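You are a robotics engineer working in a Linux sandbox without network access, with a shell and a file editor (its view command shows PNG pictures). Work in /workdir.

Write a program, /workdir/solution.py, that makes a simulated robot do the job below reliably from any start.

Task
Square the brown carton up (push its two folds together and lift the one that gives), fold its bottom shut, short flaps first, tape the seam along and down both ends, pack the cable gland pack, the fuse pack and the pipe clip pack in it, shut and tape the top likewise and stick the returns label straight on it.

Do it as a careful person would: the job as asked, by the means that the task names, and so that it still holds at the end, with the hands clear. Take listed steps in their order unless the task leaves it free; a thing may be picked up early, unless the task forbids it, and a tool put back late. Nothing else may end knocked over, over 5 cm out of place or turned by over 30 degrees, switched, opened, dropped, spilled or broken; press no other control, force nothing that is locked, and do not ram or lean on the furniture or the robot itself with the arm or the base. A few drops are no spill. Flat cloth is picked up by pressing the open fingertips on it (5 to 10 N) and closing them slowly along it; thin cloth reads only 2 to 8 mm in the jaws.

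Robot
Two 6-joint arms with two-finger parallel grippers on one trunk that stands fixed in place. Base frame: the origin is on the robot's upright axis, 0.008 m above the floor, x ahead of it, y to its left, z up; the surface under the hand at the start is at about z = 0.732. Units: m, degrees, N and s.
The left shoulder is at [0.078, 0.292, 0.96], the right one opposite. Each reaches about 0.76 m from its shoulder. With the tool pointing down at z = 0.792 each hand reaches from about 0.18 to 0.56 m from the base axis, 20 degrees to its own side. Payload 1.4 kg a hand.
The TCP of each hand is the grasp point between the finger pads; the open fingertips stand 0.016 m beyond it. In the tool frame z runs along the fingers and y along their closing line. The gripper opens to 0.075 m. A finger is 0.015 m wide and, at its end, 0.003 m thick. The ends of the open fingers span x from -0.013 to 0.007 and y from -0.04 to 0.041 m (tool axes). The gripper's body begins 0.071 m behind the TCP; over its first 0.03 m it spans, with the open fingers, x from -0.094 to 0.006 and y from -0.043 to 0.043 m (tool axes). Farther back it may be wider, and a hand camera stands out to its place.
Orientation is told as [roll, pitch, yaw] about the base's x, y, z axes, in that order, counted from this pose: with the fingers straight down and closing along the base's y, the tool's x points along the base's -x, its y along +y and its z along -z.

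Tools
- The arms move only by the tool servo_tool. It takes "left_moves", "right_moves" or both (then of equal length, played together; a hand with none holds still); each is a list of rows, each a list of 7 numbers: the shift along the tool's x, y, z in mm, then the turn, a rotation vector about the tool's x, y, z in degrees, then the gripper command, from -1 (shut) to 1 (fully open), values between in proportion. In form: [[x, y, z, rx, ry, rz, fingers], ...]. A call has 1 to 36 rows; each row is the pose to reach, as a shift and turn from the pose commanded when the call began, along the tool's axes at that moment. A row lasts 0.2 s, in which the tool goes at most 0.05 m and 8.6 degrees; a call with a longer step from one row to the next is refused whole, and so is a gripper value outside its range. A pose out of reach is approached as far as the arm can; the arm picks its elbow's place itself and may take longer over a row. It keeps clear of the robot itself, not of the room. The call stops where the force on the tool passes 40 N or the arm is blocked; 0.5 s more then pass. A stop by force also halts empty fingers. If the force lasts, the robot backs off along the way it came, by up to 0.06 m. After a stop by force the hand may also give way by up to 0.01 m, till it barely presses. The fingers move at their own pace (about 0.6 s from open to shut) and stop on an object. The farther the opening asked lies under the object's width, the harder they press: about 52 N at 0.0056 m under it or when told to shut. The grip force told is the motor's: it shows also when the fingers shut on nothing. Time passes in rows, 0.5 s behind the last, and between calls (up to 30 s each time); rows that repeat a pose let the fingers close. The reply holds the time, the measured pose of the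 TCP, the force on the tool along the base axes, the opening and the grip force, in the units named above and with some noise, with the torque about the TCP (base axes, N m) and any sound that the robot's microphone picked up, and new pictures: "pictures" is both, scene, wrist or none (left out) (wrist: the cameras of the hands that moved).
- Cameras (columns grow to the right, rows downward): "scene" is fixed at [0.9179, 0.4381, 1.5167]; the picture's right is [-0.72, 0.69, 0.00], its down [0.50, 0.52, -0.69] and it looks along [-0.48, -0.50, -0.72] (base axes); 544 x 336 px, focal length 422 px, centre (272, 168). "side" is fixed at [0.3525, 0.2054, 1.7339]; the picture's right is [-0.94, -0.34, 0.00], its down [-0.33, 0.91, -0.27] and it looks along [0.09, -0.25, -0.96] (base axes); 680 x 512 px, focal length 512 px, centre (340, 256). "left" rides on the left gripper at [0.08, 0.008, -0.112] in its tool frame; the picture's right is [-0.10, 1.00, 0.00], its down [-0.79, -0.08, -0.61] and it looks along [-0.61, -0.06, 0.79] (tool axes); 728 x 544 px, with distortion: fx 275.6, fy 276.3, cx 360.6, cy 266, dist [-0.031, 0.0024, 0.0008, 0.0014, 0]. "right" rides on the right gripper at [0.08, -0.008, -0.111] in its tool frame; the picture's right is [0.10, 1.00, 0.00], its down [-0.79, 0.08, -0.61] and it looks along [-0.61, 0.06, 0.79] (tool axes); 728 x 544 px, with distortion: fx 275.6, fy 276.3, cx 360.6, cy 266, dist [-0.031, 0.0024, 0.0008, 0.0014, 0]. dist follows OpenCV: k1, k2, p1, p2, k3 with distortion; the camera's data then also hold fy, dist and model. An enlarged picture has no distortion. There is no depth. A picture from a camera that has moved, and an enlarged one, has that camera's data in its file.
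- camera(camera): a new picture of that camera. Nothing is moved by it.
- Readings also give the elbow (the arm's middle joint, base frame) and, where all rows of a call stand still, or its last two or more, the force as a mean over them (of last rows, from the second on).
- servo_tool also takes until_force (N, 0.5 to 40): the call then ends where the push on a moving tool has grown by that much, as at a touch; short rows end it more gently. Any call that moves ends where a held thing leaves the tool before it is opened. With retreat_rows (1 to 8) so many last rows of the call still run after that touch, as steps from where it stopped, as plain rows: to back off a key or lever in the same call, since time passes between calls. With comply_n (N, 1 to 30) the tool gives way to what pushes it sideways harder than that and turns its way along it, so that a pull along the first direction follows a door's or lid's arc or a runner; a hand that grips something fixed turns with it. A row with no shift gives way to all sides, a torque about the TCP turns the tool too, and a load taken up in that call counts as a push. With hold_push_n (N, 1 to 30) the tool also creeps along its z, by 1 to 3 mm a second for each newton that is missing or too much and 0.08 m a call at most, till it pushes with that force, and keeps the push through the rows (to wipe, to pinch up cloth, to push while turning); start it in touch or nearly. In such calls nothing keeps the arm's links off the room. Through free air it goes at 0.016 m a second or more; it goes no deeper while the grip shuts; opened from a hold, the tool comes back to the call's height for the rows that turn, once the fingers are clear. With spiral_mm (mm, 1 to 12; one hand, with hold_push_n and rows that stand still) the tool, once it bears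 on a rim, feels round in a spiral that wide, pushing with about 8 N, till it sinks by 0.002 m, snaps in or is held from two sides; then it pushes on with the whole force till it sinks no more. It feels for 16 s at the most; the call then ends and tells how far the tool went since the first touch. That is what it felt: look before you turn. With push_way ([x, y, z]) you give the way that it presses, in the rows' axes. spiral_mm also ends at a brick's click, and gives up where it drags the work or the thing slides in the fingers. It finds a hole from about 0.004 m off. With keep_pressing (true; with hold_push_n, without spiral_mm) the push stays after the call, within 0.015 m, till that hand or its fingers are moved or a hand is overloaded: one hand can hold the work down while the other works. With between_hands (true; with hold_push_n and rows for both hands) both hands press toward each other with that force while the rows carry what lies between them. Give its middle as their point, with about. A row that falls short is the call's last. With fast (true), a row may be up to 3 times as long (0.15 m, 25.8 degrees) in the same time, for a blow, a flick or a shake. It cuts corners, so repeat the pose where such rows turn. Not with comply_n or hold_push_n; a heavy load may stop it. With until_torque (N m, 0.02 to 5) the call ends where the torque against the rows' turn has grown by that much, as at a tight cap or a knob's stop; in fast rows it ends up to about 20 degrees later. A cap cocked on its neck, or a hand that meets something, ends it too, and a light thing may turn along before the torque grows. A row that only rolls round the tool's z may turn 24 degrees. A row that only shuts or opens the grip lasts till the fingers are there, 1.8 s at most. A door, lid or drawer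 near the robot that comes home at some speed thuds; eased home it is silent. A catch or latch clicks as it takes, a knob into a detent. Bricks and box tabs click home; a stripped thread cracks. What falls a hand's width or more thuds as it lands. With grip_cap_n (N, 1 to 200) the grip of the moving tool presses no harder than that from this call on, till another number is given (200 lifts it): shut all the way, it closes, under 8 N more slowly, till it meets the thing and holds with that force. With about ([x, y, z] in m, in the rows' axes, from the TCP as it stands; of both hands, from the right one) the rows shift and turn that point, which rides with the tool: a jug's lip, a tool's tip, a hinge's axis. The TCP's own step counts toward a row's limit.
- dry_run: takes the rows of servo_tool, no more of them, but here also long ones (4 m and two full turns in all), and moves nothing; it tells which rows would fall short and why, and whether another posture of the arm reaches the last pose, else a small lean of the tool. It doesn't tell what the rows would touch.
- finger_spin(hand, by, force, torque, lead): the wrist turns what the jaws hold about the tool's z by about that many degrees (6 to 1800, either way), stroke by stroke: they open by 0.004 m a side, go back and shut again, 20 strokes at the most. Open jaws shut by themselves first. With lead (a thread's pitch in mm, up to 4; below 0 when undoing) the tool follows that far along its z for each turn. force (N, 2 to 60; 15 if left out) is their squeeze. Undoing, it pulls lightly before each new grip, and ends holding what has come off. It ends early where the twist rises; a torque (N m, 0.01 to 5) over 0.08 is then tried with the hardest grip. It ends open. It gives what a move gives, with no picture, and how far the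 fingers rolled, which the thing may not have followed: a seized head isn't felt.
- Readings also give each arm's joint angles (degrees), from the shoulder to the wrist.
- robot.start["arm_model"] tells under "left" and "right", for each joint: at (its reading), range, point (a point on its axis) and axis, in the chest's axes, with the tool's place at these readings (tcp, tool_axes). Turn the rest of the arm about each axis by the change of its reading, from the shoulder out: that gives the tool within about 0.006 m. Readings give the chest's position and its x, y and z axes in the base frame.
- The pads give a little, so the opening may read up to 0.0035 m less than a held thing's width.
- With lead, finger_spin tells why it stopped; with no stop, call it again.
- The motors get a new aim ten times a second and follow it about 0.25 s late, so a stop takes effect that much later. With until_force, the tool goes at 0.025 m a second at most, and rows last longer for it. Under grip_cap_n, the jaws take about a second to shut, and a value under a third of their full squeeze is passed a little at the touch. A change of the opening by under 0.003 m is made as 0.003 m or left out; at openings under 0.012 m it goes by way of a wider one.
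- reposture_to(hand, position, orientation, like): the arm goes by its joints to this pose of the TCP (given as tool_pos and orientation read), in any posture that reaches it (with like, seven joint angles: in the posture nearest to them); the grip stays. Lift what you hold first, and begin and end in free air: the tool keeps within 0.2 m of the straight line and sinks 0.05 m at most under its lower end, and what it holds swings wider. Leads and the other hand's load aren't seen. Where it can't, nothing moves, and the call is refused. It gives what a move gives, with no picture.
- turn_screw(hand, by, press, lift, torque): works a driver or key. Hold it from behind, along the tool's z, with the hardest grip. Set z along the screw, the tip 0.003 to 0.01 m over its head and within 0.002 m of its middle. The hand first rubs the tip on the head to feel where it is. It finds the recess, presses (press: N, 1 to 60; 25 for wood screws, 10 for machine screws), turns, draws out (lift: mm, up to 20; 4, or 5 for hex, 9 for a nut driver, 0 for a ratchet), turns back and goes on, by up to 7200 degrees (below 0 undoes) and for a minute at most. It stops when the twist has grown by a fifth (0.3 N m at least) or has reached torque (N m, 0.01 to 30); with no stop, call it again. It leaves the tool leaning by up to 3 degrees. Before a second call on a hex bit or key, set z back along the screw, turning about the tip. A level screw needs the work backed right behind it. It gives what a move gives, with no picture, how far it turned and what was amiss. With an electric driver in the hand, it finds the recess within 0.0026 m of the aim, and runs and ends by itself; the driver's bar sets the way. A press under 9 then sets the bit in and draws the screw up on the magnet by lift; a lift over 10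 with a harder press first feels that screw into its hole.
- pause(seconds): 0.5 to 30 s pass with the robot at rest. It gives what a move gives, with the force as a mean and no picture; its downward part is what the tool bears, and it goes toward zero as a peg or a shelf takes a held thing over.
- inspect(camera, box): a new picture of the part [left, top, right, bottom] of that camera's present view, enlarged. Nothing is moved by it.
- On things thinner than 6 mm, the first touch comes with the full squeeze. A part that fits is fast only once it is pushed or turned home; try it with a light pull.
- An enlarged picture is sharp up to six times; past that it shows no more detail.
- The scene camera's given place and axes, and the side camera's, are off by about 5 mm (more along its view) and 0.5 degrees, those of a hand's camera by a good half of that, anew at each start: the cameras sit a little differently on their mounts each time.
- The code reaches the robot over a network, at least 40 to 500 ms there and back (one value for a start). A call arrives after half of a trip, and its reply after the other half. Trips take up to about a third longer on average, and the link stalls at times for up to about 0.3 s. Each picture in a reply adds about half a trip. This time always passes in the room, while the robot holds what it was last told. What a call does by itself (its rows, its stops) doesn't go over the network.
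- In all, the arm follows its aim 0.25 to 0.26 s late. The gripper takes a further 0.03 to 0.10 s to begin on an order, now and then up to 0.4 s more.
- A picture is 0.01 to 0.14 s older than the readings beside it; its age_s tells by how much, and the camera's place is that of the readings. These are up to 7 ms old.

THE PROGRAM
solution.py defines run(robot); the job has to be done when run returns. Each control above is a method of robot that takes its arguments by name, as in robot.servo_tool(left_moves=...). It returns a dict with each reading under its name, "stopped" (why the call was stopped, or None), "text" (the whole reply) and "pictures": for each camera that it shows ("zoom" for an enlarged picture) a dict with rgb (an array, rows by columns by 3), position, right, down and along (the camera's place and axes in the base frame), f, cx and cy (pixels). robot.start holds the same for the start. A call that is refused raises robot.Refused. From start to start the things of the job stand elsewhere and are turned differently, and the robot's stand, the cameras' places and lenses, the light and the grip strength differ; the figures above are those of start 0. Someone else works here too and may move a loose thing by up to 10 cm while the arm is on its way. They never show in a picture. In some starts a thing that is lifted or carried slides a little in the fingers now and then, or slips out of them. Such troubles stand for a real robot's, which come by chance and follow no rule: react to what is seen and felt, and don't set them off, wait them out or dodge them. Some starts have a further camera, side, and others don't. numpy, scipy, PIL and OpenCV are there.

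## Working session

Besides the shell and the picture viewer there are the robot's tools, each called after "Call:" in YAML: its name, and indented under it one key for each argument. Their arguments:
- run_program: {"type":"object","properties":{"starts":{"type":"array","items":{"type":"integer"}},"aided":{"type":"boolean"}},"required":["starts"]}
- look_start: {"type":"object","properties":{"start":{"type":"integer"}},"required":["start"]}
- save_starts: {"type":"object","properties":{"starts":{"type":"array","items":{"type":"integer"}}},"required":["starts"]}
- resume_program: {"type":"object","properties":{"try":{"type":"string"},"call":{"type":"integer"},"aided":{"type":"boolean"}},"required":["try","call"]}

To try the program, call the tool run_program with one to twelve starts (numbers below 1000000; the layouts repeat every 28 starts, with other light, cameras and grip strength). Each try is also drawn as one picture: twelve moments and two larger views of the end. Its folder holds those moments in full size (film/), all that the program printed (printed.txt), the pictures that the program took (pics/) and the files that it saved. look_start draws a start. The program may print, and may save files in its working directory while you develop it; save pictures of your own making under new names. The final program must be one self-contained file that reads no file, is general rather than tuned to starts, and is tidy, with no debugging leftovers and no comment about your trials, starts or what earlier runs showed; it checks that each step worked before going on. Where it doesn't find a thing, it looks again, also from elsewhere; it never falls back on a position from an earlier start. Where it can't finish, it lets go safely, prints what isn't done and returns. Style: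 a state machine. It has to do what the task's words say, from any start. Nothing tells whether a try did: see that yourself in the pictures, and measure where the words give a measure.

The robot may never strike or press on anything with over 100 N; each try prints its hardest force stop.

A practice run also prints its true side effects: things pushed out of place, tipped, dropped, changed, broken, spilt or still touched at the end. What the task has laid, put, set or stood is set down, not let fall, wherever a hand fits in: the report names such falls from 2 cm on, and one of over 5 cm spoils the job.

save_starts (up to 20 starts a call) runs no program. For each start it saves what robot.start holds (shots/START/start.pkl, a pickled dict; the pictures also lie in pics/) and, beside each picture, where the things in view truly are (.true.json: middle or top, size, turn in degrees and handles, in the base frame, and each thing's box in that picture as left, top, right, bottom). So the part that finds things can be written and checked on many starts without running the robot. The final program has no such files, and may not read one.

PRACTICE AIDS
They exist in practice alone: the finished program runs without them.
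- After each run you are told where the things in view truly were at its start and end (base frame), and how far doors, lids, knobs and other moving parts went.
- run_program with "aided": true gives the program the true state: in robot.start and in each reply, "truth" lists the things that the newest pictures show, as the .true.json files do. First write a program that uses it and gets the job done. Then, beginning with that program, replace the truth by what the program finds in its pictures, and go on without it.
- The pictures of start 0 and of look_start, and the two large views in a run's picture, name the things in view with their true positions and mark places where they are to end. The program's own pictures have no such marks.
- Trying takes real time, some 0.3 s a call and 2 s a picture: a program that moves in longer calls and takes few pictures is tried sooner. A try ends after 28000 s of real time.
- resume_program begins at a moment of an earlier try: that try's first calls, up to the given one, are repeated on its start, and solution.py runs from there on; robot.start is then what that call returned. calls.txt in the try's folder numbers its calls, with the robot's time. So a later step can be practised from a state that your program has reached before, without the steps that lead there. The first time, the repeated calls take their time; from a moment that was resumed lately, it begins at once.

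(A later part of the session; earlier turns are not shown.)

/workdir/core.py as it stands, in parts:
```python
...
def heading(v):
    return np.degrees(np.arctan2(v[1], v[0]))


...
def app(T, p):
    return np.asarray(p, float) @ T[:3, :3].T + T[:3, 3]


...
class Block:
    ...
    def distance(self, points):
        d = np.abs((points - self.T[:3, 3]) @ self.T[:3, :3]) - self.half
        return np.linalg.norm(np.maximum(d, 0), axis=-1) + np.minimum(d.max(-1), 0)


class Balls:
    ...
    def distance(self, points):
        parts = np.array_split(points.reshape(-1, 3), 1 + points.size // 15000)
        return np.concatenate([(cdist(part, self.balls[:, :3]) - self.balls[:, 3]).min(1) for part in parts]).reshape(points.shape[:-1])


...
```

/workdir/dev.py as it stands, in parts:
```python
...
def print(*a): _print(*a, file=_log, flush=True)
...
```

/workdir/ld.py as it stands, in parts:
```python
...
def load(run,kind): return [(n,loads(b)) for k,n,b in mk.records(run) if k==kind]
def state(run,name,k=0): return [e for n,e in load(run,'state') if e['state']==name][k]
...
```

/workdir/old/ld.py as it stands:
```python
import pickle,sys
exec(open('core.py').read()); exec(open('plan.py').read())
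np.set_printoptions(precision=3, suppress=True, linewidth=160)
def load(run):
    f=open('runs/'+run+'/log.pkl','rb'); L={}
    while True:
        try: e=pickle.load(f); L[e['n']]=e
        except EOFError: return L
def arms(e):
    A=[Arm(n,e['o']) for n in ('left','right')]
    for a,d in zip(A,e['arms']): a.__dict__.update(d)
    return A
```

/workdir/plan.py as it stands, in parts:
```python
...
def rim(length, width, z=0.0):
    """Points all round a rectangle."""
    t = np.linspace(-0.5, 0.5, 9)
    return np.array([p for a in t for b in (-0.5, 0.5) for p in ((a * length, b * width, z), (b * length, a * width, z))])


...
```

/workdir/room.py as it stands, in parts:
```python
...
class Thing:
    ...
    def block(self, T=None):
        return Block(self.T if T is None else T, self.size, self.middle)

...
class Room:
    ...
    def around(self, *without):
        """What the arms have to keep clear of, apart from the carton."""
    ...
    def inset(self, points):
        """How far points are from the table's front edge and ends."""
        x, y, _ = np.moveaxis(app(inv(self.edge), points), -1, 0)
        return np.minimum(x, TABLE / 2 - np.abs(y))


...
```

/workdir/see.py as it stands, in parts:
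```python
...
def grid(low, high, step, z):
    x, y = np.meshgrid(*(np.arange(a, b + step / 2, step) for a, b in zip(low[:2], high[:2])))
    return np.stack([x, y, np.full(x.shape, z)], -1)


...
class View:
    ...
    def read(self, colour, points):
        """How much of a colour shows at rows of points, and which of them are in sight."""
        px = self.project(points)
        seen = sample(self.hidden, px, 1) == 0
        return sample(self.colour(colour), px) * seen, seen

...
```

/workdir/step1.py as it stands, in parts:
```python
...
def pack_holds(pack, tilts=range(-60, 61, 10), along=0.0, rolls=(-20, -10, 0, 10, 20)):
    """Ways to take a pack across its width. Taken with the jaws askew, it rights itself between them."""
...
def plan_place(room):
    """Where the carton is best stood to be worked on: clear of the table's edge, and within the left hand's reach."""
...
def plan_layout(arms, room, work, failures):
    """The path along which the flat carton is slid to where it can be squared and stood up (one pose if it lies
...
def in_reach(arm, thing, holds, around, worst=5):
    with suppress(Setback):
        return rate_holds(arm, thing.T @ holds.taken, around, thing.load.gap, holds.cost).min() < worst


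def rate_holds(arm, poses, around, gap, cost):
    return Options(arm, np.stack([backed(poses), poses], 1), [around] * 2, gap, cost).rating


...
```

```bash
cd /workdir && cat step1.py; cat plan.py
```

```text
# ---------------------------------------------------------------- taking things up and putting them down

Holds = namedtuple('Holds', 'taken held cost')


def backed(poses, by=0.06):
    return poses @ pose(-by * Z)


def way_out(arm, by=0.06):
    """A pose back along the fingers, or more upward where the arm's limits are in the way."""
    poses = np.array([shifted(arm.goal, by * unit(up * Z - arm.goal[:3, 2])) for up in (0, 0.5, 1, 2, 4)])
    return poses[np.minimum(arm.leeway(poses), 2).argmax()]


def pack_holds(pack, tilts=range(-60, 61, 10), along=0.0, rolls=(-20, -10, 0, 10, 20)):
    """Ways to take a pack across its width. Taken with the jaws askew, it rights itself between them."""
    ways = [(yaw, tilt, roll) for yaw in (0, 180) for tilt in tilts for roll in rolls]
    tip = max(0.006, pack.size[2] - 0.024) * Z
    held = np.array([at(tip + along * cos(yaw) * X, rot(Z, yaw) @ rot(Y, tilt) @ DOWN)[0] for yaw, tilt, _ in ways])
    taken = np.array([shifted(turned(T, tip, X, roll), max(0, 0.04 * sin(abs(roll)) + 0.003 - tip[2]) * Z)
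                      for T, (_, _, roll) in zip(held, ways)])
    return Holds(taken, held, np.array([(tilt / 50) ** 2 + (roll / 400 / pack.size[2]) ** 2 for _, tilt, roll in ways]))


def plan_carry(arm, thing, holds, spots, around, cost=0.0):
    """How to take a thing and where of the spots to put it: the tool in its frame, taking and holding, and the spot."""
    gap = thing.load.gap
    taking = rate_holds(arm, thing.T @ holds.taken, around, gap, holds.cost)
    good = np.flatnonzero(taking < taking.min() + 2.5)
    putting = rate_holds(arm, (spots[:, None] @ holds.held[good]).reshape(-1, 4, 4), around, gap,
                         np.add.outer(cost + np.zeros(len(spots)), taking[good]).ravel())
    spot, k = divmod(putting.argmin(), len(good))
    return holds.taken[good[k]], holds.held[good[k]], spots[spot]


def plan_aside(arm, packer, room, pack, work, claimed, around):
    """A plan for an arm to put a pack clear of the claimed space, where it is easy to take for packing."""
    spots = places(np.arange(0.2, 0.74, 0.02), np.arange(-0.06, 0.66 if arm is packer else 0.1, 0.02), range(-75, 76, 15), room.z)
    outline = grid((-0.05, -0.04), (0.05, 0.04), 0.02, 0.01).reshape(-1, 3)
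    free = np.minimum(spacing(spots, outline, around[1:] + claimed), room.inset(spots[:, :3, 3]) - 0.05)
    good = free > 0.008
    holds, later = pack_holds(pack, (-40, -50, -60), rolls=[0]), room.around(pack) + [Block(work, (0.23, 0.16, 0.36))] * (arm is packer)
    cost = rate_holds(packer, (spots[good][:, None] @ holds.held[:3]).reshape(-1, 4, 4), later, OPEN,
                      np.add.outer(2 * np.exp(-free[good] / 0.02), [0, 0.4, 2]).ravel()).reshape(-1, 3).min(1)
    best = np.argsort(cost)[:min(120, np.isfinite(cost).sum())]
    spots = np.concatenate([spots[good][best] @ pose(R=rot(Z, turn)) for turn in (0, 180)])
    return plan_carry(arm, pack, pack_holds(pack), spots, around, np.tile(cost[best], 2))


# ---------------------------------------------------------------- squaring the carton and standing it up

LYING = pose((-0.02, 0, 0.079), rot(X, 90))
# Steps of opening the carton: the angle at its corners, the push between its folds, and the push of each hand downward.
OPENING = [((18,), 20, (5, 0)), ((26,), 16, (4, 0)), ((34,), 13, (4, 0)), ((45,), 9, (4, 0)), ((57,), 6, (4, 0)), ((70,), 5, (3, 0))]


def at_folds(corner, roll=0.0, foot=0.035, off=0.0, slants=(0, 0), gap=0.011):
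    """The two tools at the folds of the opening carton, in the frame of the flat one. The carton is opened by
    `corner` and rolled about its lowest hinge, which lies at `foot`. While it is flat the trailing fingers stand
    on the table, which puts the leading ones at the height of the folds."""
    hinge = np.array([foot, 0, BOARD])
    folds = hinge + LENGTH * (sin(roll) * Z - cos(roll) * X), hinge + WIDTH * (cos(corner - roll) * X + sin(corner - roll) * Z)
    across, notched = unit(folds[1] - folds[0]), ramp(corner, 20, 70)
    left = rot(Z, slants[0] / 3) @ rot(X, slants[0]) @ rot(Y, -np.interp(corner, [30, 70, 140], [20, 35, 48]))
    right = rot(X, slants[1]) @ rot(Y, np.interp(corner, [0, 70, 140], [25, 50, 58]))
    return (at(folds[0] - (0.003 + off) * across, left @ aim(-Z, x=-Y), TIP + [0.005, -0.003, 0])[0],
            at(folds[1] + (0.002 - 0.006 * notched + off) * across, right @ aim(-Z, x=-Y), TIP + [0.005, (0.003 + gap / 2) * (1 - notched), 0])[0])


def overfolded(corner):
    """The roll that keeps the folds level while the carton is folded past square, and where its foot is then."""
    return corner, 0.6 * max(0, corner - 70), np.interp(corner, [70, 140], [0.035, 0.06])


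def stand_path(carton, work):
    """The carton on its way to stand at the work place, with its seam level. Hanging by its flap it droops, so
    it is turned a little past upright."""
    B, path = carton.B, []
    turn = wrap(heading(work[:, 0]) - heading(B[:, 0]))
    roll = heading((B[:3, :3].T @ rot(Z, -turn) @ work[:3, 1])[1:])
    for t, past, lift in ((0, 0, 0), (0.25, 0, 0.015), (0.5, 0, 0.025), (0.8, 0, 0.025), (1, 6, 0.02), (1, 3.5, 0)):
        R = rot(Z, turn * t) @ B[:3, :3] @ rot(X, roll * t - past)
        foot = min(R[2] @ (0, y, z) for y in (-0.079, 0.079) for z in carton.ends())
        path.append(pose((*blend(B, work, t)[:2, 3], work[2, 3] + lift - foot), R))


def plan_stand(arm, path, corner, around):
    """The tool holds the upper long flap along the path. It comes at it a little from above."""
    ways, choices = [], np.array([(slant, dip) for slant in range(-60, 1, 10) for dip in (12, 20)])
    for slant, dip in choices:
        poses = path @ flap_frame(pose(), 1, 0, corner) @ pose((0, 0.075 * cos(corner), 0.057), rot(X, slant) @ aim(-Z, x=Y))
        poses[0] = turned(poses[0], poses[0, :3, 3], path[0, :3, 0], -dip)
        ways.append([shifted(poses[0], 0.05 * path[0, :3, 2]), *poses, backed(poses[-1], 0.07)])
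    return Options(arm, ways, [around] * len(ways[0]), 0.05, (choices[:, 0] / 50) ** 2 + (choices[:, 1] - 12) / 6).best()


def overreach(spots):
    """How much farther places are from the left shoulder than suits its hand."""
    return np.linalg.norm(spots[..., :2, 3] - [0.078, 0.292], axis=-1) - 0.585


def plan_place(room):
    """Where the carton is best stood to be worked on: clear of the table's edge, and within the left hand's reach."""
    spots = places(np.arange(0.38, 0.55, 0.005), np.arange(-0.2, -0.02, 0.005), (-42, -44, -46), room.z)
    off = (spots[:, :2, 3] - [0.435, -0.09]) / [0.03, 0.04]
    cost = dot(off, off) + ((heading(spots[:, :, 0].T) - np.interp(spots[:, 0, 3], [0.45, 0.51], [-46, -42])) / 2) ** 2
    outline = rim(0.228, 0.158, 0.03)
    for thing, wanted in ((room.leaflet, 0.06), (room.label, 0.08)):
        cost += np.exp((wanted - spacing(spots, outline, [thing.block()])) / 0.02)
    cost += np.exp((0.135 - room.inset(spots[:, :3, 3])) / 0.015)
    return spots[(cost + np.exp(overreach(spots) / 0.005)).argmin()]


def rate_squaring(arms, spots, around, corner=FLAT):
    """For each place of the flat carton, the cost of squaring it there and the slants of the two tools."""
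    slants = np.arange(0, 31, 10)
    stages = np.array([[at_folds(*stage, slants=(slant, slant)) for stage in
                        ((corner, 0, 0.035, 0.012), (70,), overfolded(135), (85, 0, 0.09, 0.03))] for slant in slants])
    costs = np.array([Options(arm, (spots[:, None, None] @ stages[:, :, k]).reshape(-1, 4, 4, 4), [around[1:]] * 4, 0.015,
                              np.tile((slants / 22) ** 2, len(spots)), 5000, False).rating.reshape(len(spots), -1)
                      for k, arm in enumerate(arms)])
    return costs.min(2).sum(0), slants[costs.argmin(2)].T


def plan_layout(arms, room, work, failures):
    """The path along which the flat carton is slid to where it can be squared and stood up (one pose if it lies
    there), and the points of the table that all this claims. Failures at squaring count against leaving it where it is."""
    F, around = room.flat.T, room.around(*room.packs)
    things = [thing.block() for thing in (room.leaflet, room.label, room.gun)]
    outline, overhang = rim(0.374, 0.253, 0.01), [Block(room.label.T, (0.076, 0.114, 1))]
    claim = np.vstack([outline, rim(0.5, 0.08, 0.01)])
    spots = places(work[0, 3] + np.arange(-0.08, 0.07, 0.02), np.arange(-0.24, 0.05, 0.02), range(-110, -59, 10), room.z)
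    free = np.minimum(spacing(spots, outline, things), spacing(spots, outline, overhang))
    spots = np.array([F, *spots[(free > 0.02) & (room.inset(spots[:, :3, 3]) > 0.12)]])
    cost = rate_squaring(arms, spots, around)[0] + [2 * (T != F).any() + np.dot(apart(T, F), [5, 0.02]) for T in spots]
    cost += 1.5 * sum(spacing(spots, claim, [pack.block()]) < 0.015 for pack in room.packs)
    cost[0] += 2 * failures
    least, best = min(0.012, spacing(F, outline, things) - 0.002), (np.inf,)
    for k in np.argsort(cost):
        if cost[k] >= best[0]:
            break
        stand = stand_path(Carton(spots[k] @ LYING), work)
        slides = [np.array([shifted(blend(F, spots[k], t), -swerve * np.sqrt(4 * t * (1 - t)) * room.edge[:3, 0])
                            for t in np.linspace(0, 1, 7 if k else 1)]) for swerve in (0, 0.03, 0.06)]
        slides = [path for path in slides if spacing(path, outline, things).min() > least]
        with suppress(Setback):
            total = (cost[k] + plan_stand(arms[0], stand, 90, around).cost
                     + np.exp((0.012 - spacing(stand, cuboid((0.25, 0.158, 0.253)), around[1:])) / 0.008).sum())
            if slides and total < best[0]:
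                points = [app(T, outline) for T in slides[0]] + [app(spots[k], claim), app(work, grid((-0.2, -0.12), (0.2, 0.12), 0.04, 0.01))]
                best = total, slides[0], np.vstack([p.reshape(-1, 3) for p in points])
    if len(best) == 1:
        raise Setback('there is no room to square the carton')
    return best[1:]


def plan_slide(arms, path, choices, obstacles):
    """Each arm has a choice of points to press on, the best one first."""
    R, off = gripping(-Z, 71, True)
    options = [Options(arm, np.concatenate([at([app(T, point) for T in path] + [app(path[0], point + 0.03 * Z)], R) for point in points]),
                       [obstacles] * (len(path) + 1), 0, np.add.outer(range(len(points)), 2 * off).ravel())
               for arm, points in zip(arms, choices)]
    return [plan._replace(poses=plan.poses[:-1]) for plan in (together(*options) if len(arms) == 2 else [options[0].best()])]


def plan_lift(arms, carton, there, pivot, high, around):
    """Two fingertips on the end walls are an axle. It turns the carton just off the table, then goes up and comes down,
    forward all the way so that a hanging edge does not dig in. Returns the axle's path and the arms' plans."""
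    first, last = (pose(app(T, pivot), rot(Z, heading(T[:, 0]))) for T in (carton.B, there))
    low, (start, crest) = first[2, 3] + 0.003, (last @ pose(-run * (high - last[2, 3]) * Y) for run in (1.2, 0.5))
    path = [first] * 2 + [shifted(T, (z - T[2, 3]) * Z) for T, z in ((first, low), (start, low), (crest, high))] + [last] * 2
    swing = [blend(inv(first) @ carton.B @ pose(pivot), inv(last) @ there @ pose(pivot), t) @ inv(pose(pivot)) for t in np.linspace(0, 1, 5)]
    scenes = [around + [block for B in swing[:1 if k < 4 else 5] for block in carton.at(T @ B).blocks()] for k, T in enumerate(path)]
    options = []
    for arm, contact in zip(arms, (TIP, TIP + 0.008 * X)):
        R, off = gripping(arm.sign * (first + last)[:3, 0], 68)
        poses = at([app(T, -arm.sign * (0.115 + gap) * X) for T, gap in zip(path, (0.025, 0, 0, 0, 0, 0, 0.025))], R, contact)
        free = arm.leeway(arm.pressing(poses[:, 1:-1], arm.sign * carton.squeeze() * first[:3, 0])).min(1)
        x, y, z = (arm.sign * last[:3, 0] @ R).T
        bevel_drags = np.exp(-((heading((z, np.abs(y))) - 49) / 6) ** 2 - (heading((z, x)) / 16) ** 2)
        options.append(Options(arm, poses, scenes, 0, 2 * off + 3 * np.exp(-free.clip(-20) / 3) + 2 * bevel_drags))
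    return path, together(*options)


def plan_shove(arms, carton, there, around):
    """One fingertip pushes low on a wall, so that the carton slides and turns toward a pose. Returns the plan and the arm."""
    B, found = carton.B, []
    up, half = B[2, :3].round(), np.array([0.114, 0.079, 0.05])
    wanted = np.r_[(there - B)[:2, 3], 0.3 * np.radians(wrap(heading(there[:, 0]) - heading(B[:, 0])))]
    for out, along, arm in product([out for out in (X, -X, Y, -Y) if not out @ up], (-0.8, 0, 0.8), arms):
        lever, push = B[:3, :3] @ (half * (out + along * cross(up, out))), -B[:3, :3] @ out
        spin = cross(lever, push)[2] / (0.1 ** 2 + lever @ lever)
        motion = np.r_[(push - spin * cross(Z, lever))[:2], 0.3 * spin]
        length = min(0.05, wanted @ motion / (motion @ motion))
        if length > 0.005:
            R, off = gripping(push, 61)
            poses = at([B[:3, 3] + lever - 0.04 * Z + d * push for d in (-0.025, length)], R)
            with suppress(Setback):
                cost = 2 * off + 200 * np.linalg.norm(wanted - length * motion)
                found.append((Options(arm, poses, [around + carton.blocks(), around], 0, cost).best(), arm))
    if not found:
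        raise Setback('the carton is out of reach')
    return min(found, key=lambda way: way[0].cost)


def plan_topple(arms, room, thing, around):
    """A fingertip pushes over a thing that stands on edge: the gun onto its plate, a pack onto either face.
    A low one would only slide, so it is rolled over by its top. Returns the plan and the arm."""
    thick, found = thing.size[2], []
    middle = app(thing.T, [*thing.pieces[0].mean(0)[:2], thick / 2])
    top = middle + (0.05 if thing is room.gun else middle[2] - room.z) * Z
    for side, arm in product([-1] if thing is room.gun else [-1, 1], arms):
        push = side * thing.T[:3, 2]
        landing = middle + 0.06 * push
        tight = np.exp((0.04 - min(room.inset(landing), *(o.distance(landing) for o in around[1:]))) / 0.02)
        if top[2] - room.z > 2 * thick:
            (R, off), stroke = leaning(push, 112), [(-0.025 - thick / 2, -0.011), (0.008 + 0.4 * thick, -0.011)]
        else:
            (R, off), stroke = gripping(unit(-Z - 0.3 * push), 50, True), [(0.004, 0.025), (0.004, -0.006), (0.055, -0.013), (0.055, 0.025)]
        poses = at([top + along * push + up * Z for along, up in stroke], R)
        with suppress(Setback):
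            found.append((Options(arm, poses, [around + [thing.block()]] + [around] * (len(stroke) - 1), 0, 2 * off + tight).best(), arm))
    if not found:
        raise Setback('the %s is out of reach' % thing.name)
    return min(found, key=lambda way: way[0].cost)


def in_reach(arm, thing, holds, around, worst=5):
    with suppress(Setback):
        return rate_holds(arm, thing.T @ holds.taken, around, thing.load.gap, holds.cost).min() < worst


def rate_holds(arm, poses, around, gap, cost):
    return Options(arm, np.stack([backed(poses), poses], 1), [around] * 2, gap, cost).rating


def plan_draw(arms, room, thing, points, around):
    """A straight path that brings a thing nearer to the first arm, and an arm that can lead it there by one of its points."""
    home = np.array([0.35, 0.3, room.z] if arms[0].sign > 0 else [0.42, -0.45, thing.T[2, 3]]) - thing.T[:3, 3]
    paths = np.array([[shifted(thing.T, t * rot(Z, turn) @ unit(home)) for t in np.linspace(0, length, 6)]
                      for turn in range(-80, 81, 10) for length in (0.06, 0.1, 0.14, 0.18)])
    ends = paths[:, -1, :3, 3]
    free = np.minimum(spacing(paths[:, 1:], rim(*thing.size[:2], 0) + thing.middle, around[1:]).min(1), room.inset(ends) - 0.05)
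    cost = np.linalg.norm(ends - thing.T[:3, 3] - home, axis=1) + 0.1 * np.exp(-free / 0.01)
    for path, arm in product(paths[cost.argsort()[:8]], arms):
        with suppress(Setback):
            plan_slide([arm], path, [points], around)
            return path, arm
    raise Setback('the %s is out of reach' % thing.name)


# ---------------------------------------------------------------- choosing how to hold the tool

ATTITUDES = np.array([rot(Z, az) @ rot(Y, -lean) @ rot(Z, spin - az) @ DOWN for lean in range(0, 91, 10)
                      for az in np.linspace(0, 360, max(1, round(36 * sin(lean))), endpoint=False)
                      for spin in range(0, 360, 15)])


def at(points, R, contact=TIP):
    """Tool poses, one for each attitude and point, that bring the contact to the points."""
    points = np.reshape(points, (-1, 3))
    T = np.zeros(R.shape[:-2] + (len(points), 4, 4))
    T[..., :3, :3] = R[..., None, :, :]
    T[..., :3, 3] = points - (R @ contact)[..., None, :]
    T[..., 3, 3] = 1
    return T


class Options:
    """Sequences of poses by which an arm could do a step, rated by how well they keep from the arm's
    limits and from the obstacles, which are given for each pose. The fingers' ends may touch things."""

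    def __init__(self, arm, poses, obstacles, gaps=0.0, cost=0.0, most=400, touch=True):
        poses = np.asarray(poses)
        free = arm.leeway(poses).min(1)
        cost = cost + 3 * np.exp(-free.clip(0) / 7)
        order = np.array([k for k in np.argsort(cost) if free[k] > 3], int)
        if len(order) > most:
            order = order[(np.linspace(0, 1, most) ** 2 * (len(order) - most)).astype(int) + np.arange(most)]
        if not len(order):
            raise Cramped('the %s arm cannot reach' % arm.name)
        q = ik(arm.sign, poses[order])[0]
        balls = np.stack([arm.balls(q[:, k], g) for k, g in enumerate(np.broadcast_to(gaps, q.shape[1]))], 1)
        rest = np.delete(balls, [0, 1, 10, 11], -2) if touch else balls
        wanted = np.linalg.norm(rest[0, 0, :, :3] - app(poses[order[0], 0], TIP), axis=-1)
        wanted = np.clip(0.3 * wanted, 0.005 if touch else 0.02, 0.03)
        room = np.min([(o.distance(rest[:, k, :, :3]) - rest[:, k, :, 3]) / wanted
                       for k, some in enumerate(obstacles) for o in some + TRUNK], (0, 2))
        fits = room > -0.1
        if not fits.any():
            raise Cramped('the %s arm has no room' % arm.name)
        self.poses, self.balls = poses[order][fits], balls[fits]
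        self.cost = (cost[order] + 3 * np.exp(-3 * room))[fits]
        self.rating = np.full(len(poses), np.inf)
        self.rating[order[fits]] = self.cost

    def beside(self, balls):
        """The costs with the other arm's balls, given for each pose, in the way."""
        room = np.min([(Balls(theirs).distance(mine[..., :3]) - mine[..., 3]).min(1)
                       for mine, theirs in zip(np.swapaxes(self.balls, 0, 1), cycle(balls))], 0)
        return self.cost + 4 * np.exp(-room / 0.015), room

    def best(self, balls=None):
        cost, room = (self.cost, np.ones(len(self.cost))) if balls is None else self.beside(balls)
        k = cost.argmin()
        if room[k] < 0.004:
            raise Cramped('the arms would be in each other\'s way')
        return Plan(self.poses[k], self.balls[k], cost[k])


Plan = namedtuple('Plan', 'poses balls cost')


def if_possible(planner, *arguments):
    """What a planner finds, or None."""
    with suppress(Setback):
        return planner(*arguments)


def together(a, b):
    """The best plans for two arms that go through their poses side by side."""
    found = []
    for i in {0, a.beside(b.balls[b.cost.argmin()])[0].argmin()}:
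        for _ in range(2):
            j = b.beside(a.balls[i])[0].argmin()
            cost = a.beside(b.balls[j])[0]
            i = cost.argmin()
        found.append((cost[i] + b.cost[j], j))
    j = min(found)[1]
    return a.best(b.balls[j]), Plan(b.poses[j], b.balls[j], b.cost[j])


def leaning(toward, within):
    """The attitudes whose fingers point within an angle of a direction, and a cost for how far they are off it."""
    along = ATTITUDES[:, :, 2] @ unit(toward)
    return ATTITUDES[along > cos(within)], 1 - along[along > cos(within)]


def gripping(toward, within, firmly=False):
    """Those of them in which the fingertips grip a face in that direction. Their edge on the camera's side is slippery,
    and the bevels on their backs do not grip firmly."""
    R, off = leaning(toward, within)
    x, y, z = (toward @ R).T
    on_bevel = np.abs(heading((z, np.abs(y))) - 49) < 7
    grips = (x < 0.55 * z) & (x > -0.8 * z) & ~(on_bevel & firmly)
    return R[grips], off[grips]


# ---------------------------------------------------------------- the carton

LENGTH, WIDTH, FLAP, BOARD, SLOT = 0.22, 0.15, 0.075, 0.004, 0.006
FLAT, OPENED, SHUT = 2, (0, 0, 0, 0), (90, 90, 90, 90)      # angles: of the corners at first, and of the flaps


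def cuboid(size, middle=(0, 0, 0)):
    return np.array([(x, y, z) for x in (-0.5, 0.5) for y in (-0.5, 0.5) for z in (-0.5, 0.5)]) * size + middle


def flap_frame(B, side, angle=0.0, corner=90.0):
    """The frame of an upper flap: origin on its hinge, z toward its edge, x out of its outer face. B is the
    carton's frame, with x along the seam toward the right. Sides count from there: 0 and 2 are the short ones."""
    if side % 2:
        hinge = pose((0.075 * cos(corner), 0.075 * sin(corner), 0.0505), rot(Z, 90))
    else:
        hinge = pose((0.11, 0, 0.047), rot(Z, corner - 90))
    return B @ np.diag([-1, -1, 1, 1] if side > 1 else [1] * 4) @ hinge @ pose((BOARD / 2, 0, 0), rot(Y, -angle))


def carton_pieces(B, upper=OPENED, lower=OPENED, corner=90.0):
    """The corners of the walls and flaps."""
    pieces = []
    for side in range(4):
        span, height = (LENGTH, 0.101) if side % 2 else (WIDTH, 0.094)
        pieces.append(app(flap_frame(B, side, 0, corner), cuboid((BOARD, span, height), (0, 0, -height / 2))))
        flap = cuboid((BOARD, span - SLOT, FLAP), (0, 0, FLAP / 2))
        pieces.append(app(flap_frame(B, side, upper[side], corner), flap))
        pieces.append(app(flap_frame(B @ np.diag([1, 1, -1, 1]), side, lower[side], corner), flap))
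    return pieces


def carton_blocks(B, angles=OPENED):
    """Walls and upper flaps of the standing carton. A flap whose angle is None is left out."""
    blocks = []
    for side, angle in enumerate(angles):
        span = LENGTH if side % 2 else WIDTH
        blocks.append(Block(flap_frame(B, side), (BOARD, span, 0.175), (0, 0, -0.0875)))
        if angle is not None:
            blocks.append(Block(flap_frame(B, side, angle), (BOARD, span, FLAP), (0, 0, FLAP / 2)))
    return blocks


def rim(length, width, z=0.0):
    """Points all round a rectangle."""
    t = np.linspace(-0.5, 0.5, 9)
    return np.array([p for a in t for b in (-0.5, 0.5) for p in ((a * length, b * width, z), (b * length, a * width, z))])


def spacing(poses, points, obstacles):
    """How far the points of a thing keep from the obstacles at each of its poses."""
    placed = np.swapaxes(poses[..., :3, :3] @ points.T, -1, -2) + poses[..., None, :3, 3]
    return np.min([o.distance(placed).min(-1) for o in obstacles], 0)


def places(xs, ys, yaws, z):
    return np.array([pose((x, y, z), R) for R in [rot(Z, yaw) for yaw in yaws] for x in xs for y in ys])
```

```bash
cd /workdir && sed -n 24,130p runs/204_start533/log.txt | cut -c1-230; grep -n "def arrange" -A 45 job1.py
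```

```text
  48 travel r 299,-237,1023 e -0,-1,2 F -0,-0,2 g 0 # wall 2  @322,-290,752 y-111 t0 
  50 travel r 293,-386,1025 e 0,-2,3 F -0,0,1 g 0 # wall 2  @322,-290,752 y-111 t0 
= 53 arrange 152s wall 2  @322,-290,752 y-111 t0
~ 56 carton True 3 share 0.88 ('320,-297', -112) ('350,-220,748', -111.0)
  57 travel l 406,-9,814 e -3,4,-0 F 0,-0,-1 g 74 # wall 2  @322,-290,752 y-111 t0 
  59 travel l 416,-12,801 e -2,2,-0 F 1,-0,-1 g 74 # wall 2  @322,-290,752 y-111 t0 
  60 settle l 417,-13,801 e -1,1,-0 F 0,-0,-1 g 74 # wall 2  @322,-290,752 y-111 t0 
  61 fetch l 442,-23,758 e 0,-3,0 F 1,-0,-2 g 74 # wall 2  @322,-290,752 y-111 t0 
  62 settle l 442,-21,757 e -0,-1,-1 F 0,0,-1 g 74 # wall 2  @322,-290,752 y-111 t0 
  63 grip l 442,-21,757 e 1,-1,-1 F 1,-0,-1 g 53 # wall 2  @322,-290,752 y-111 t0 
  64 fetch l 439,-19,776 e -3,1,-4 F -0,0,2 g 53 # wall 2  @322,-290,752 y-111 t0 
~ 65 hold ('1,-0,1', '0,0,0', '439,-19,777') ('436,-13,781', 1)
!STOP 66 stopped in row 4 (left hand): the held thing left the tool; the commanded pose is now the measured one
!SETBACK 67 an arm has been stopped ['arrange:2200', 'put_aside:2120', 'put:2059', 'travel:468', 'go:456', 'move:403', 'play:2990', 'play:449']
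arrange: an arm has been stopped
  68 let_go l 509,-106,848 e 2,-1,2 F -0,0,0 g 0 | r 290,-393,1024 e -0,-2,3 F -0,0,1 g 0 # wall 2  @322,-290,752 y-111 t0 
  70 travel l 303,298,1022 e -5,-2,-0 F -0,1,-0 g 0 # wall 2  @322,-290,752 y-111 t0 
  71 travel l 303,298,1022 e -5,-2,-0 F -0,1,0 g 0 # wall 2  @322,-290,752 y-111 t0 
  73 travel r 306,-300,1027 e -1,0,5 F 0,0,-1 g 0 # wall 2  @322,-290,752 y-111 t0 
  74 travel r 306,-300,1027 e -1,0,5 F 0,0,-1 g 0 # wall 2  @322,-290,752 y-111 t0 
  75 travel l 348,14,1015 e 2,-1,2 F 0,-2,-1 g 0 # wall 2  @322,-290,752 y-111 t0 
~ 76 cable gland pack False 1 share 1.00 False ('451,-47,766', 163.0) 0,0,100 0
  77 travel l 446,-50,892 e 1,0,1 F 0,-0,-0 g 0 # wall 2  @322,-290,752 y-111 t0 
~ 78 cable gland pack False 2 share 1.00 False ('451,-47,766', 163.0) 0,0,100 0
  79 travel l 561,31,875 e -2,-1,4 F 1,-0,-2 g 0 # wall 2  @322,-290,752 y-111 t0 
~ 80 cable gland pack True 3 share 0.53 ('452,-52', 162) ('451,-47,766', 163.0) 0,0,100 0
= 80 arrange 187s wall 2  @322,-290,752 y-111 t0
~ 84 carton True 4 share 0.90 ('319,-296', -112) ('350,-220,748', -111.0)
  85 travel l 422,-42,810 e -1,1,-4 F -1,0,2 g 75 # wall 2  @322,-290,752 y-111 t0 
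  87 travel l 430,-47,804 e 1,-2,2 F 1,-0,-1 g 75 # wall 2  @322,-290,752 y-111 t0 
  88 settle l 427,-45,801 e -2,0,-1 F 0,0,-1 g 75 # wall 2  @322,-290,752 y-111 t0 
  89 settle l 429,-47,801 e -0,-2,-1 F 1,-0,-2 g 75 # wall 2  @322,-290,752 y-111 t0 
  90 fetch l 453,-54,758 e -0,-1,-1 F 1,-0,-1 g 75 # wall 2  @322,-290,752 y-111 t0 
  91 grip l 456,-55,759 e 3,-3,1 F 0,-0,-1 g 53 # wall 2  @322,-290,752 y-111 t0 
  92 fetch l 449,-48,773 e -3,5,-8 F -1,1,3 g 53 # wall 2  @322,-290,752 y-111 t0 
~ 93 hold ('-3,-0,-1', '0,0,0', '447,-47,770') ('443,-42,775', 2)
  94 travel l 638,218,794 e -2,-2,2 F 0,0,-1 g 53 # wall 2  @322,-290,752 y-111 t0 
~ 95 hold ('0,0,-0', '0,0,0', '638,217,794') ('632,224,803', 1)
  96 put l 640,217,778 e 0,-3,0 F 1,0,-1 g 53 # wall 2  @322,-290,752 y-111 t0 
  97 settle l 641,218,780 e 1,-2,1 F 0,0,0 g 53 # wall 2  @322,-290,752 y-111 t0 
  98 settle l 637,221,778 e -3,1,-1 F 0,0,-0 g 53 # wall 2  @322,-290,752 y-111 t0 
  99 settle l 641,222,779 e 1,2,1 F 1,-0,-1 g 53 # wall 2  @322,-290,752 y-111 t0 
  100 put l 642,222,767 e 2,2,2 F 2,-0,-3 g 53 # wall 2  @322,-290,752 y-111 t0 
  101 release l 639,222,759 e -2,3,-6 F 1,-0,-1 g 53 # wall 2  @322,-290,752 y-111 t0 
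  102 grip l 640,221,757 e -1,2,-7 F 0,0,-0 g 75 # wall 2  @322,-290,752 y-111 t0 
  103 release l 613,234,810 e -2,-1,-6 F -2,1,3 g 75 # wall 2  @322,-290,752 y-111 t0 
~ 106 cable gland pack True 3 share 0.87 ('634,228', 151) ('633,231,766', 151.0)
  107 travel l 307,300,1022 e -0,0,0 F -0,0,-1 g 5 # wall 2  @322,-290,752 y-111 t0 
  108 travel r 579,-179,805 e 2,0,1 F 0,0,0 g 75 # wall 2  @322,-290,752 y-111 t0 
  110 travel r 581,-179,797 e 1,2,1 F 1,-0,-1 g 75 # wall 2  @322,-290,752 y-111 t0 
  111 settle r 580,-180,793 e -1,0,-3 F 0,-0,-1 g 75 # wall 2  @322,-290,752 y-111 t0 
  112 settle r 578,-181,792 e -3,-0,-4 F -1,-0,1 g 75 # wall 2  @322,-290,752 y-111 t0 
  113 settle r 579,-180,797 e -2,0,0 F 0,-0,0 g 75 # wall 2  @322,-290,752 y-111 t0 
  114 fetch r 604,-196,762 e 6,2,9 F 0,-0,-2 g 75 # wall 2  @322,-290,752 y-111 t0 
  115 settle r 595,-198,750 e -4,-0,-3 F 0,-0,-1 g 75 # wall 2  @322,-290,752 y-111 t0 
  116 grip r 596,-198,750 e -3,0,-3 F 0,-0,-1 g 53 # wall 2  @322,-290,752 y-111 t0 
  117 fetch r 590,-199,764 e -9,-1,-11 F -0,-0,2 g 53 # wall 2  @322,-290,752 y-111 t0 
~ 118 hold ('5,-0,-0', '0,0,0', '593,-203,766') ('592,-195,765', 2)
  119 travel r 458,-17,779 e -2,3,-2 F 1,-0,-1 g 53 # wall 2  @322,-290,752 y-111 t0 
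~ 120 hold ('-0,0,1', '0,0,0', '457,-17,780') ('459,-14,779', 1)
  121 put r 458,-18,767 e -2,2,-1 F 1,-0,-1 g 53 # wall 2  @322,-290,752 y-111 t0 
  122 settle r 459,-20,767 e -1,-0,-1 F 1,-1,-1 g 53 # wall 2  @322,-290,752 y-111 t0 
  123 settle r 460,-20,768 e 0,0,-1 F 1,-0,-0 g 53 # wall 2  @322,-290,752 y-111 t0 
  124 put r 462,-18,759 e 2,2,3 F 2,0,-4 g 53 # wall 2  @322,-290,752 y-111 t0 
  125 release r 458,-18,751 e 2,1,1 F 1,-0,-2 g 53 # wall 2  @322,-290,752 y-111 t0 
  126 grip r 458,-18,751 e 2,1,1 F 1,-0,-2 g 75 # wall 2  @322,-290,752 y-111 t0 
  127 release r 427,-14,800 e -0,-3,-2 F -1,-0,2 g 75 # wall 2  @322,-290,752 y-111 t0 
~ 131 fuse pack True 4 share 0.90 ('460,-17', 165) ('461,-13,756', -14.0)
  132 travel r 304,-299,1019 e -3,1,-3 F -1,-0,3 g 11 # wall 2  @322,-290,752 y-111 t0 
  133 travel l 427,-7,795 e 4,-0,-3 F -1,0,2 g 75 # wall 2  @322,-290,752 y-111 t0 
  135 travel l 436,-14,784 e 2,-3,-1 F 1,-0,-1 g 75 # wall 2  @322,-290,752 y-111 t0 
  136 settle l 432,-8,781 e -2,4,-5 F -1,1,2 g 75 # wall 2  @322,-290,752 y-111 t0 
  137 settle l 435,-12,787 e 1,-1,2 F -1,1,2 g 75 # wall 2  @322,-290,752 y-111 t0 
  138 settle l 433,-10,785 e -1,1,-0 F -0,0,-0 g 75 # wall 2  @322,-290,752 y-111 t0 
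  139 fetch l 465,-22,750 e -0,-3,3 F 2,-1,-3 g 75 # wall 2  @322,-290,752 y-111 t0 
  140 settle l 467,-21,750 e 2,-2,3 F 2,-1,-3 g 75 # wall 2  @322,-290,752 y-111 t0 
  141 grip l 468,-22,750 e 3,-2,3 F 1,-1,-2 g 53 # wall 2  @322,-290,752 y-111 t0 
  142 fetch l 464,-17,765 e -1,2,-4 F -1,1,3 g 53 # wall 2  @322,-290,752 y-111 t0 
~ 143 hold ('-3,0,-3', '0,0,0', '464,-17,761') ('456,-11,767', 1)
  144 travel l 636,121,773 e -4,1,-8 F -1,0,3 g 53 # wall 2  @322,-290,752 y-111 t0 
~ 145 hold ('-0,-0,0', '0,0,0', '636,121,773') ('628,129,781', 2)
  146 put l 641,119,772 e 1,-1,3 F 2,-0,-3 g 53 # wall 2  @322,-290,752 y-111 t0 
  147 settle l 638,120,765 e -2,0,-4 F 0,0,-1 g 53 # wall 2  @322,-290,752 y-111 t0 
  148 settle l 639,122,766 e -1,2,-2 F -1,1,2 g 53 # wall 2  @322,-290,752 y-111 t0 
  149 settle l 641,119,768 e 1,-1,0 F -1,0,2 g 53 # wall 2  @322,-290,752 y-111 t0 
  150 put l 644,118,761 e 4,-2,5 F 2,-0,-2 g 53 # wall 2  @322,-290,752 y-111 t0 
  151 release l 639,120,757 e -2,0,-2 F -0,0,1 g 53 # wall 2  @322,-290,752 y-111 t0 
  152 grip l 639,120,757 e -2,0,-2 F -0,0,1 g 75 # wall 2  @322,-290,752 y-111 t0 
  153 release l 602,132,804 e -2,2,-1 F -1,0,2 g 75 # wall 2  @322,-290,752 y-111 t0 
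~ 157 fuse pack True 4 share 0.58 ('633,123', 165) ('631,129,756', -14.0)
  158 travel l 338,-195,784 e 0,2,-2 F 0,-1,-2 g 0 # wall 2  @322,-290,752 y-111 t0 
  159 travel r 303,-391,787 e 3,3,-1 F -0,-0,-2 g 0 # wall 2  @322,-290,752 y-111 t0 
  161 travel l 338,-195,784 e -0,2,-2 F 0,-1,-2 g 0 # wall 2  @322,-290,752 y-111 t0 
  162 travel r 303,-391,786 e 2,3,-1 F -0,-0,-1 g 0 # wall 2  @322,-290,752 y-111 t0 
  163 slide l 339,-194,754 e 1,3,-2 F 0,-1,-8 g 0 | r 301,-392,757 e 0,2,-0 F -0,0,-8 g 0 # wall 2  @322,-290,752 y-111 t0 
  164 slide l 394,-30,753 e 8,11,-4 F 0,2,-5 g 0 | r 437,-224,757 e 14,14,0 F 1,1,-5 g 0 # wall 2  @393,-130,752 y-101 t0 
  165 slide l 394,-30,794 e -0,0,1 F -0,0,2 g 0 | r 436,-224,796 e -1,0,-1 F -0,0,2 g 0 # wall 2  @393,-130,752 y-101 t0 
~ 169 carton True 4 share 0.84 ('391,-137', -101) ('407,-57,748', -101.0)
!SETBACK 169 the left arm has no room ['arrange:2200', 'put_aside:2120', 'fetch:2031', 'plan:2103', 'plan_aside:1342', 'rate_holds:1534', '__init__:536']
arrange: the left arm has no room
  170 let_go l 394,-30,793 e -0,0,1 F -0,0,2 g 0 | r 436,-224,796 e -1,0,-1 F -0,0,2 g 0 # wall 2  @393,-130,752 y-101 t0 
  171 travel l 307,298,1020 e -1,-2,-2 F -1,1,1 g 0 # wall 2  @393,-130,752 y-101 t0 
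  172 travel l 307,298,1020 e -1,-2,-2 F -1,1,1 g 0 # wall 2  @393,-130,752 y-101 t0 
  173 travel r 304,-300,1021 e -4,0,-1 F -0,0,1 g 0 # wall 2  @393,-130,752 y-101 t0 
  174 travel r 303,-300,1021 e -4,0,-1 F -0,0,1 g 0 # wall 2  @393,-130,752 y-101 t0 
= 174 arrange 294s wall 2  @393,-130,752 y-101 t0
~ 178 carton True 4 share 0.97 ('391,-137', -101) ('407,-57,748', -101.0)
6:    def arrange(self):
7-        """Makes room: puts packs aside and slides the flat carton to where both hands can get at its folds."""
8-        room, body = self.room, self.body
9-        if self.carton and self.glimpse():
10-            return self.stand
11-        self.carton, self.work = None, plan_place(room)
12-        if self.setbacks['square']:
13-            room.flat.gauge(self.glances(room.flat.T[:3, 3], 0.3))
14-        if room.flat.corner > FLAT:
15-            return self.square
16-        for failures in (self.setbacks['square'], 0, 0, 0, 0):
17-            self.sight(room.flat)
18-            path, claimed = plan_layout(body.arms, room, self.work, failures)
19-            for pack in room.packs:
20-                if pack.block().distance(claimed).min() < 0.01 or not in_reach(self.left, pack, pack_holds(pack), room.around(pack)):
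21-                    self.put_aside(pack, claimed)
22-            if len(path) == 1:
23-                return self.square
24-            choices = [(0, 0.1, 0.01), (-0.04, 0.15, 0.01), (-0.09, 0.16, 0.01)], [(0, -0.1, 0.011)]
25-            self.slide(body.arms, room.flat, path, [points @ path[3, :3, :3] for points in choices], room.around())
26-        raise Setback('the flat carton does not slide into place')
27-
28-    def square(self):
29-        """Pushes the folds together, lifts the right one, and folds the carton well past square, since it springs back.
30-        With each attempt the right finger meets its fold at another height."""
31-        body, room, corner = self.body, self.room, self.room.flat.corner
32-        slants = rate_squaring(body.arms, room.flat.T[None], room.around(*room.packs), corner)[1][0]
33-        gap = (0.011, 0.007, 0.014)[self.setbacks['square'] % 3]
34-
35-        def ways(stage, force, down=(0, 0), raised=0.0):
36-            A, B = (room.flat.T @ T for T in at_folds(*stage, slants=slants, gap=gap))
37-            push = force * unit(app(B, TIP) - app(A, TIP))
38-            return (Way(A, push * [1, 1, 0] - down[0] * Z, 0),
39-                    Way(shifted(B, raised * Z), -push - down[1] * Z, np.interp(stage[0], [20, 45], [gap, 0.025])))
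40-
41-        def squeeze(*steps, speed=0.06):
42-            for step in steps:
43-                body.move(*ways(*step), speed=speed)
44-                if max(np.linalg.norm(arm.error()) for arm in body.arms) > 0.065:
45-                    raise Setback('a finger has slipped off its fold')
46-            return np.linalg.norm(app(self.left.T, TIP) - app(self.right.T, TIP))
47-
48-        def overfold(*angles):
49-            squeeze(*((overfolded(angle), 5, (-0.5, -0.5)) for angle in angles), speed=0.08)
50-
51-        def let_go():
```

View /workdir/runs/204_start533/film.png

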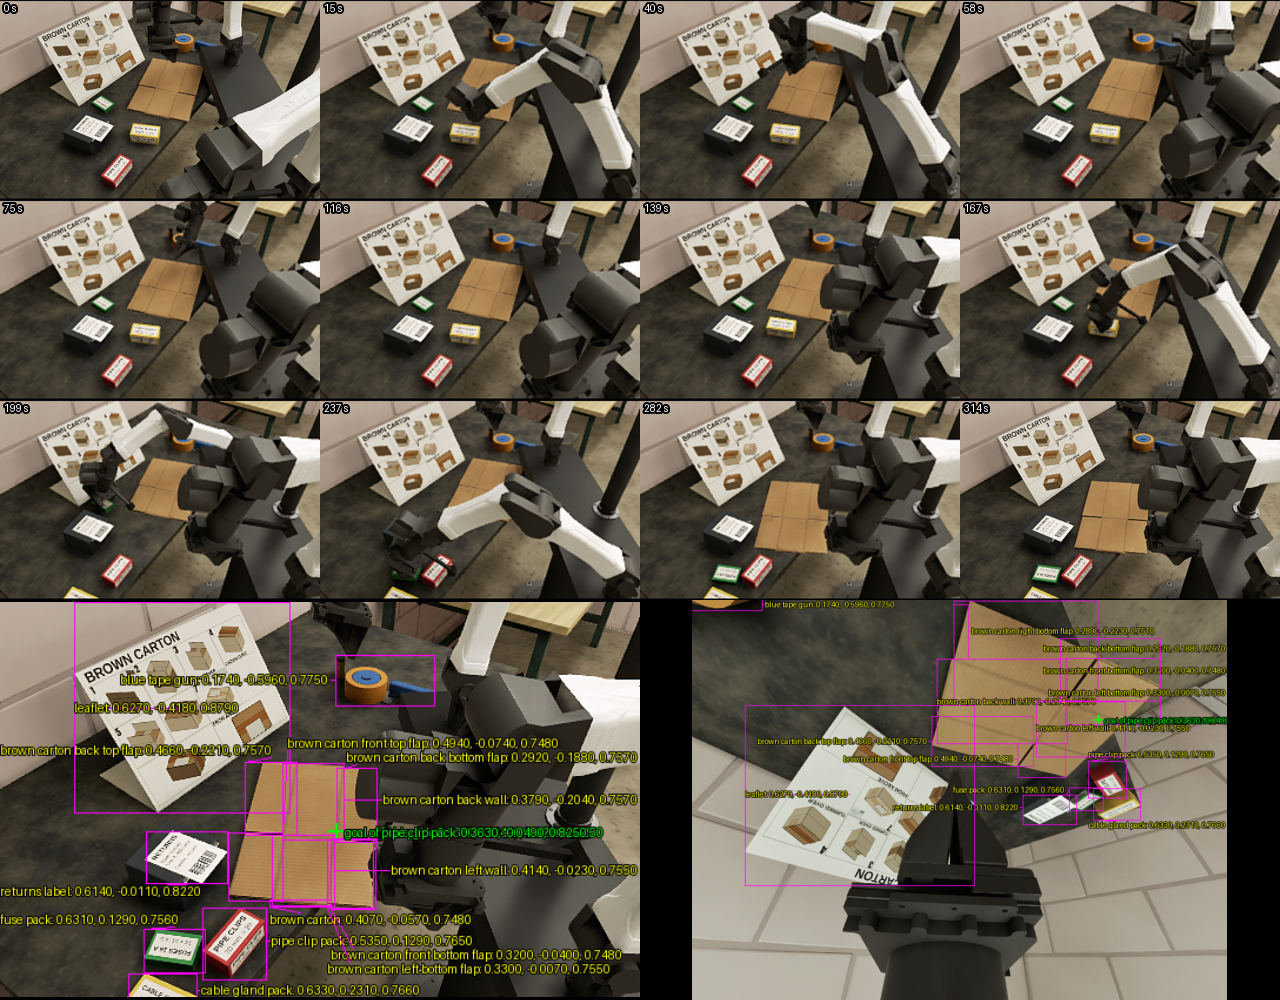

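```bash
cd /workdir && cat > t533.py <<'E'
exec(open('ld.py').read())
job=state('204_start533','arrange',3)['job']
room=job.room; body=job.body
job.work=plan_place(room)
print('work',job.work[:3,3],heading(job.work[:,0]))
print('edge',room.edge[:3,3],heading(room.edge[:,0]))
path,claimed=plan_layout(body.arms,room,job.work,0)
print(len(path),path[-1][:3,3])
for pack in room.packs:
    print(pack.name,pack.T[:3,3].round(3),round(heading(pack.T[:,0])),'claim',pack.block().distance(claimed).min().round(4),in_reach(job.left,pack,pack_holds(pack),room.around(pack)), 'inset',room.inset(pack.T[:3,3]))
    try:
        r=rate_holds(job.left,pack.T@pack_holds(pack).taken,room.around(pack),pack.load.gap,pack_holds(pack).cost); print(r.min())
    except Exception as e: print(e)
    F=room.flat.T
    print(' outline',pack.block().distance(app(F,rim(0.374,0.253,0.01))).min(),'hands',pack.block().distance(app(F,rim(0.5,0.08,0.01))).min(),'work',pack.block().distance(app(job.work, grid((-0.2, -0.12), (0.2, 0.12), 0.04, 0.01))).min())
E
timeout 300 python3 t533.py
```

```text
work [ 0.425 -0.14   0.746] -46.0
edge [ 0.193 -0.183  0.746] -40.0
1 [ 0.391 -0.137  0.746]
cable gland pack [0.634 0.228 0.746] 151 claim 0.1619 True inset 0.07319164467692785
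0.3905492438117645
 outline 0.1936653679124842 hands 0.1618992381021329 work 0.24566908112329905
pipe clip pack [0.536 0.124 0.746] 54 claim 0.0086 True inset 0.06505984685830107
0.4523455624349449
 outline 0.043839043268169064 hands 0.008593013917043403 work 0.09252679772809785
fuse pack [0.633 0.123 0.746] 165 claim 0.0925 True inset 0.14081055017451688
1.1468552253102755
 outline 0.09249217501139029 hands 0.11014008106370644 work 0.16982034244806107
```

```bash
cd /workdir && sed -n 1,108p job9.py; grep -n "cramped" *.py | grep -v "^solution\|^dev"; grep -n "class Block" -A 18 core.py
```

```text
# The states in their order. A setback sends the job back to the first one of its line.
STAGES = [('survey', 'measure'), ('arrange', 'square'), ('stand',), ('turn_gun',), ('fold_short_flaps',), ('fold_long_flaps',),
          ('take_gun', 'cover', 'start_tape', 'finish_tape'), ('park_gun',), ('turn_over',), ('turn',), ('take_pack', 'stow_pack'),
          ('return_gun',), ('take_label', 'lay_label', 'press_label', 'check_label')]
TASKS = ['square the carton', 'fold the bottom', 'tape the bottom', 'pack the cable gland pack', 'pack the fuse pack',
         'pack the pipe clip pack', 'fold the top', 'tape the top', 'put the tape gun back', 'stick the label on straight']
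MOST_ENTRIES, MOST_SETBACKS = 24, 8


class Job(Labelling):
    """The state machine. Each state is a method that returns the next one."""

    def run(self, state):
        entries, setbacks = Counter(), self.setbacks
        while state:
            name = state.__name__
            entries[name] += 1
            first = next(stage[0] for stage in STAGES if name in stage)
            if name == first:
                self.body.clear(*self.body.arms)
            try:
                if entries[name] > MOST_ENTRIES:
                    raise Setback('this step is not getting anywhere')
                state = self.enter(state)
            except Exception as setback:
                print('%s: %s' % (name, setback))
                setbacks[name] += 1
                self.cramped = isinstance(setback, Cramped)
                go_on = self.recover() and setbacks[name] < MOST_SETBACKS
                state = go_on and getattr(self, first)
        left = [task for task in TASKS if task not in self.done]
        print('Not done: %s.' % ', '.join(left) if left else 'The job is done.')

    def enter(self, state):
        return state()

    def recover(self):
        """Returns whether the hands could be brought clear."""
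        for _ in range(3):
            try:
                self.come_away()
                return True
            except Exception as setback:
                print('recover: %s' % setback)
        with suppress(Exception):
            self.let_go()
        return False

    def let_go(self):
        """Both hands stop pressing, put back what they hold and go to rest."""
        body, room = self.body, self.room
        if self.work is None:
            return
        if self.carton:
            self.carton.sprung = True
        body.move(*(arm.goal for arm in body.arms))
        held = {getattr(self, thing.holder): thing for thing in [room.gun] + room.packs if thing.held is not None}
        for arm in [arm for arm in held if arm.gap < 0.01]:
            self.feel(arm, held.pop(arm))
        self.retrace()
        for arm, thing in held.items():
            self.put(arm, thing, thing.T)

    def come_away(self):
        """The hands let go, and what they have lost is looked for."""
        self.let_go()
        for thing in [self.room.gun] + self.room.packs:
            if thing.fallen and not (thing in self.room.packs and self.carton and self.inside(thing)):
                self.set_right(thing)
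            thing.fallen = False

    def set_right(self, thing):
        """Finds a thing that has fallen and brings it to lie as it did. The gun may also have rolled out of reach."""
        def plan():
            return plan_roll(self.right, self.room, self.work)

        def handy(up):
            with suppress(Setback):
                return in_reach(self.right, thing, moving_holds(up), self.room.around(thing), 4 + up) and (up > 0 or plan())

        for _ in range(9):
            self.seek(thing, self.obstacles())
            up = thing.T[2, 2].round()
            if not up:
                self.lay_flat(thing)
            elif thing is self.room.gun and not handy(up):
                if not self.tow():
                    self.draw([self.right], thing, [HUB.mean(0) * [1, 1, up > 0]], 10)
            elif up < 0:
                self.put(self.right, thing, self.fetch(self.right, thing, plan))
            else:
                return
        raise Setback('the %s cannot be set right' % thing.name)

    def lay_flat(self, thing):
        """Pushes over a thing that stands on edge. A gun that has no room to fall or is too far off is first taken elsewhere."""
        around, gun = self.obstacles(thing), thing is self.room.gun
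        hemmed_in = gun and spacing(thing.T, ROLL - 0.09 * Z, around[1:]) < 0
        stroke = if_possible(plan_topple, self.body.arms, self.room, thing, around)
        if hemmed_in and if_possible(plan_park, self.right, self.room, self.work):
            self.turn_gun()
        elif not (gun and (hemmed_in or not stroke) and self.tow()):
            if not stroke:
                raise thing.trouble('is out of reach')
            self.prod(*stroke[::-1])

job0.py:17:        self.torn = self.cramped = False
job1.py:202:        for play in (0.35 if self.cramped else 1, 1, 1):
job1.py:203:            B, self.cramped = self.locate(loose), False
job9.py:30:                self.cramped = isinstance(setback, Cramped)
188:class Block:
189-    """An oriented box that the arms keep clear of."""
190-
191-    def __init__(self, T, size, middle=(0, 0, 0)):
192-        self.T, self.half = T @ pose(middle), np.asarray(size, float) / 2
193-
194-    def distance(self, points):
195-        d = np.abs((points - self.T[:3, 3]) @ self.T[:3, :3]) - self.half
196-        return np.linalg.norm(np.maximum(d, 0), axis=-1) + np.minimum(d.max(-1), 0)
197-
198-
199-class Balls:
200-    """Balls (x, y, z, radius) that an arm keeps clear of."""
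201-
202-    def __init__(self, balls):
203-        self.balls = balls
204-
205-    def distance(self, points):
206-        parts = np.array_split(points.reshape(-1, 3), 1 + points.size // 15000)
```

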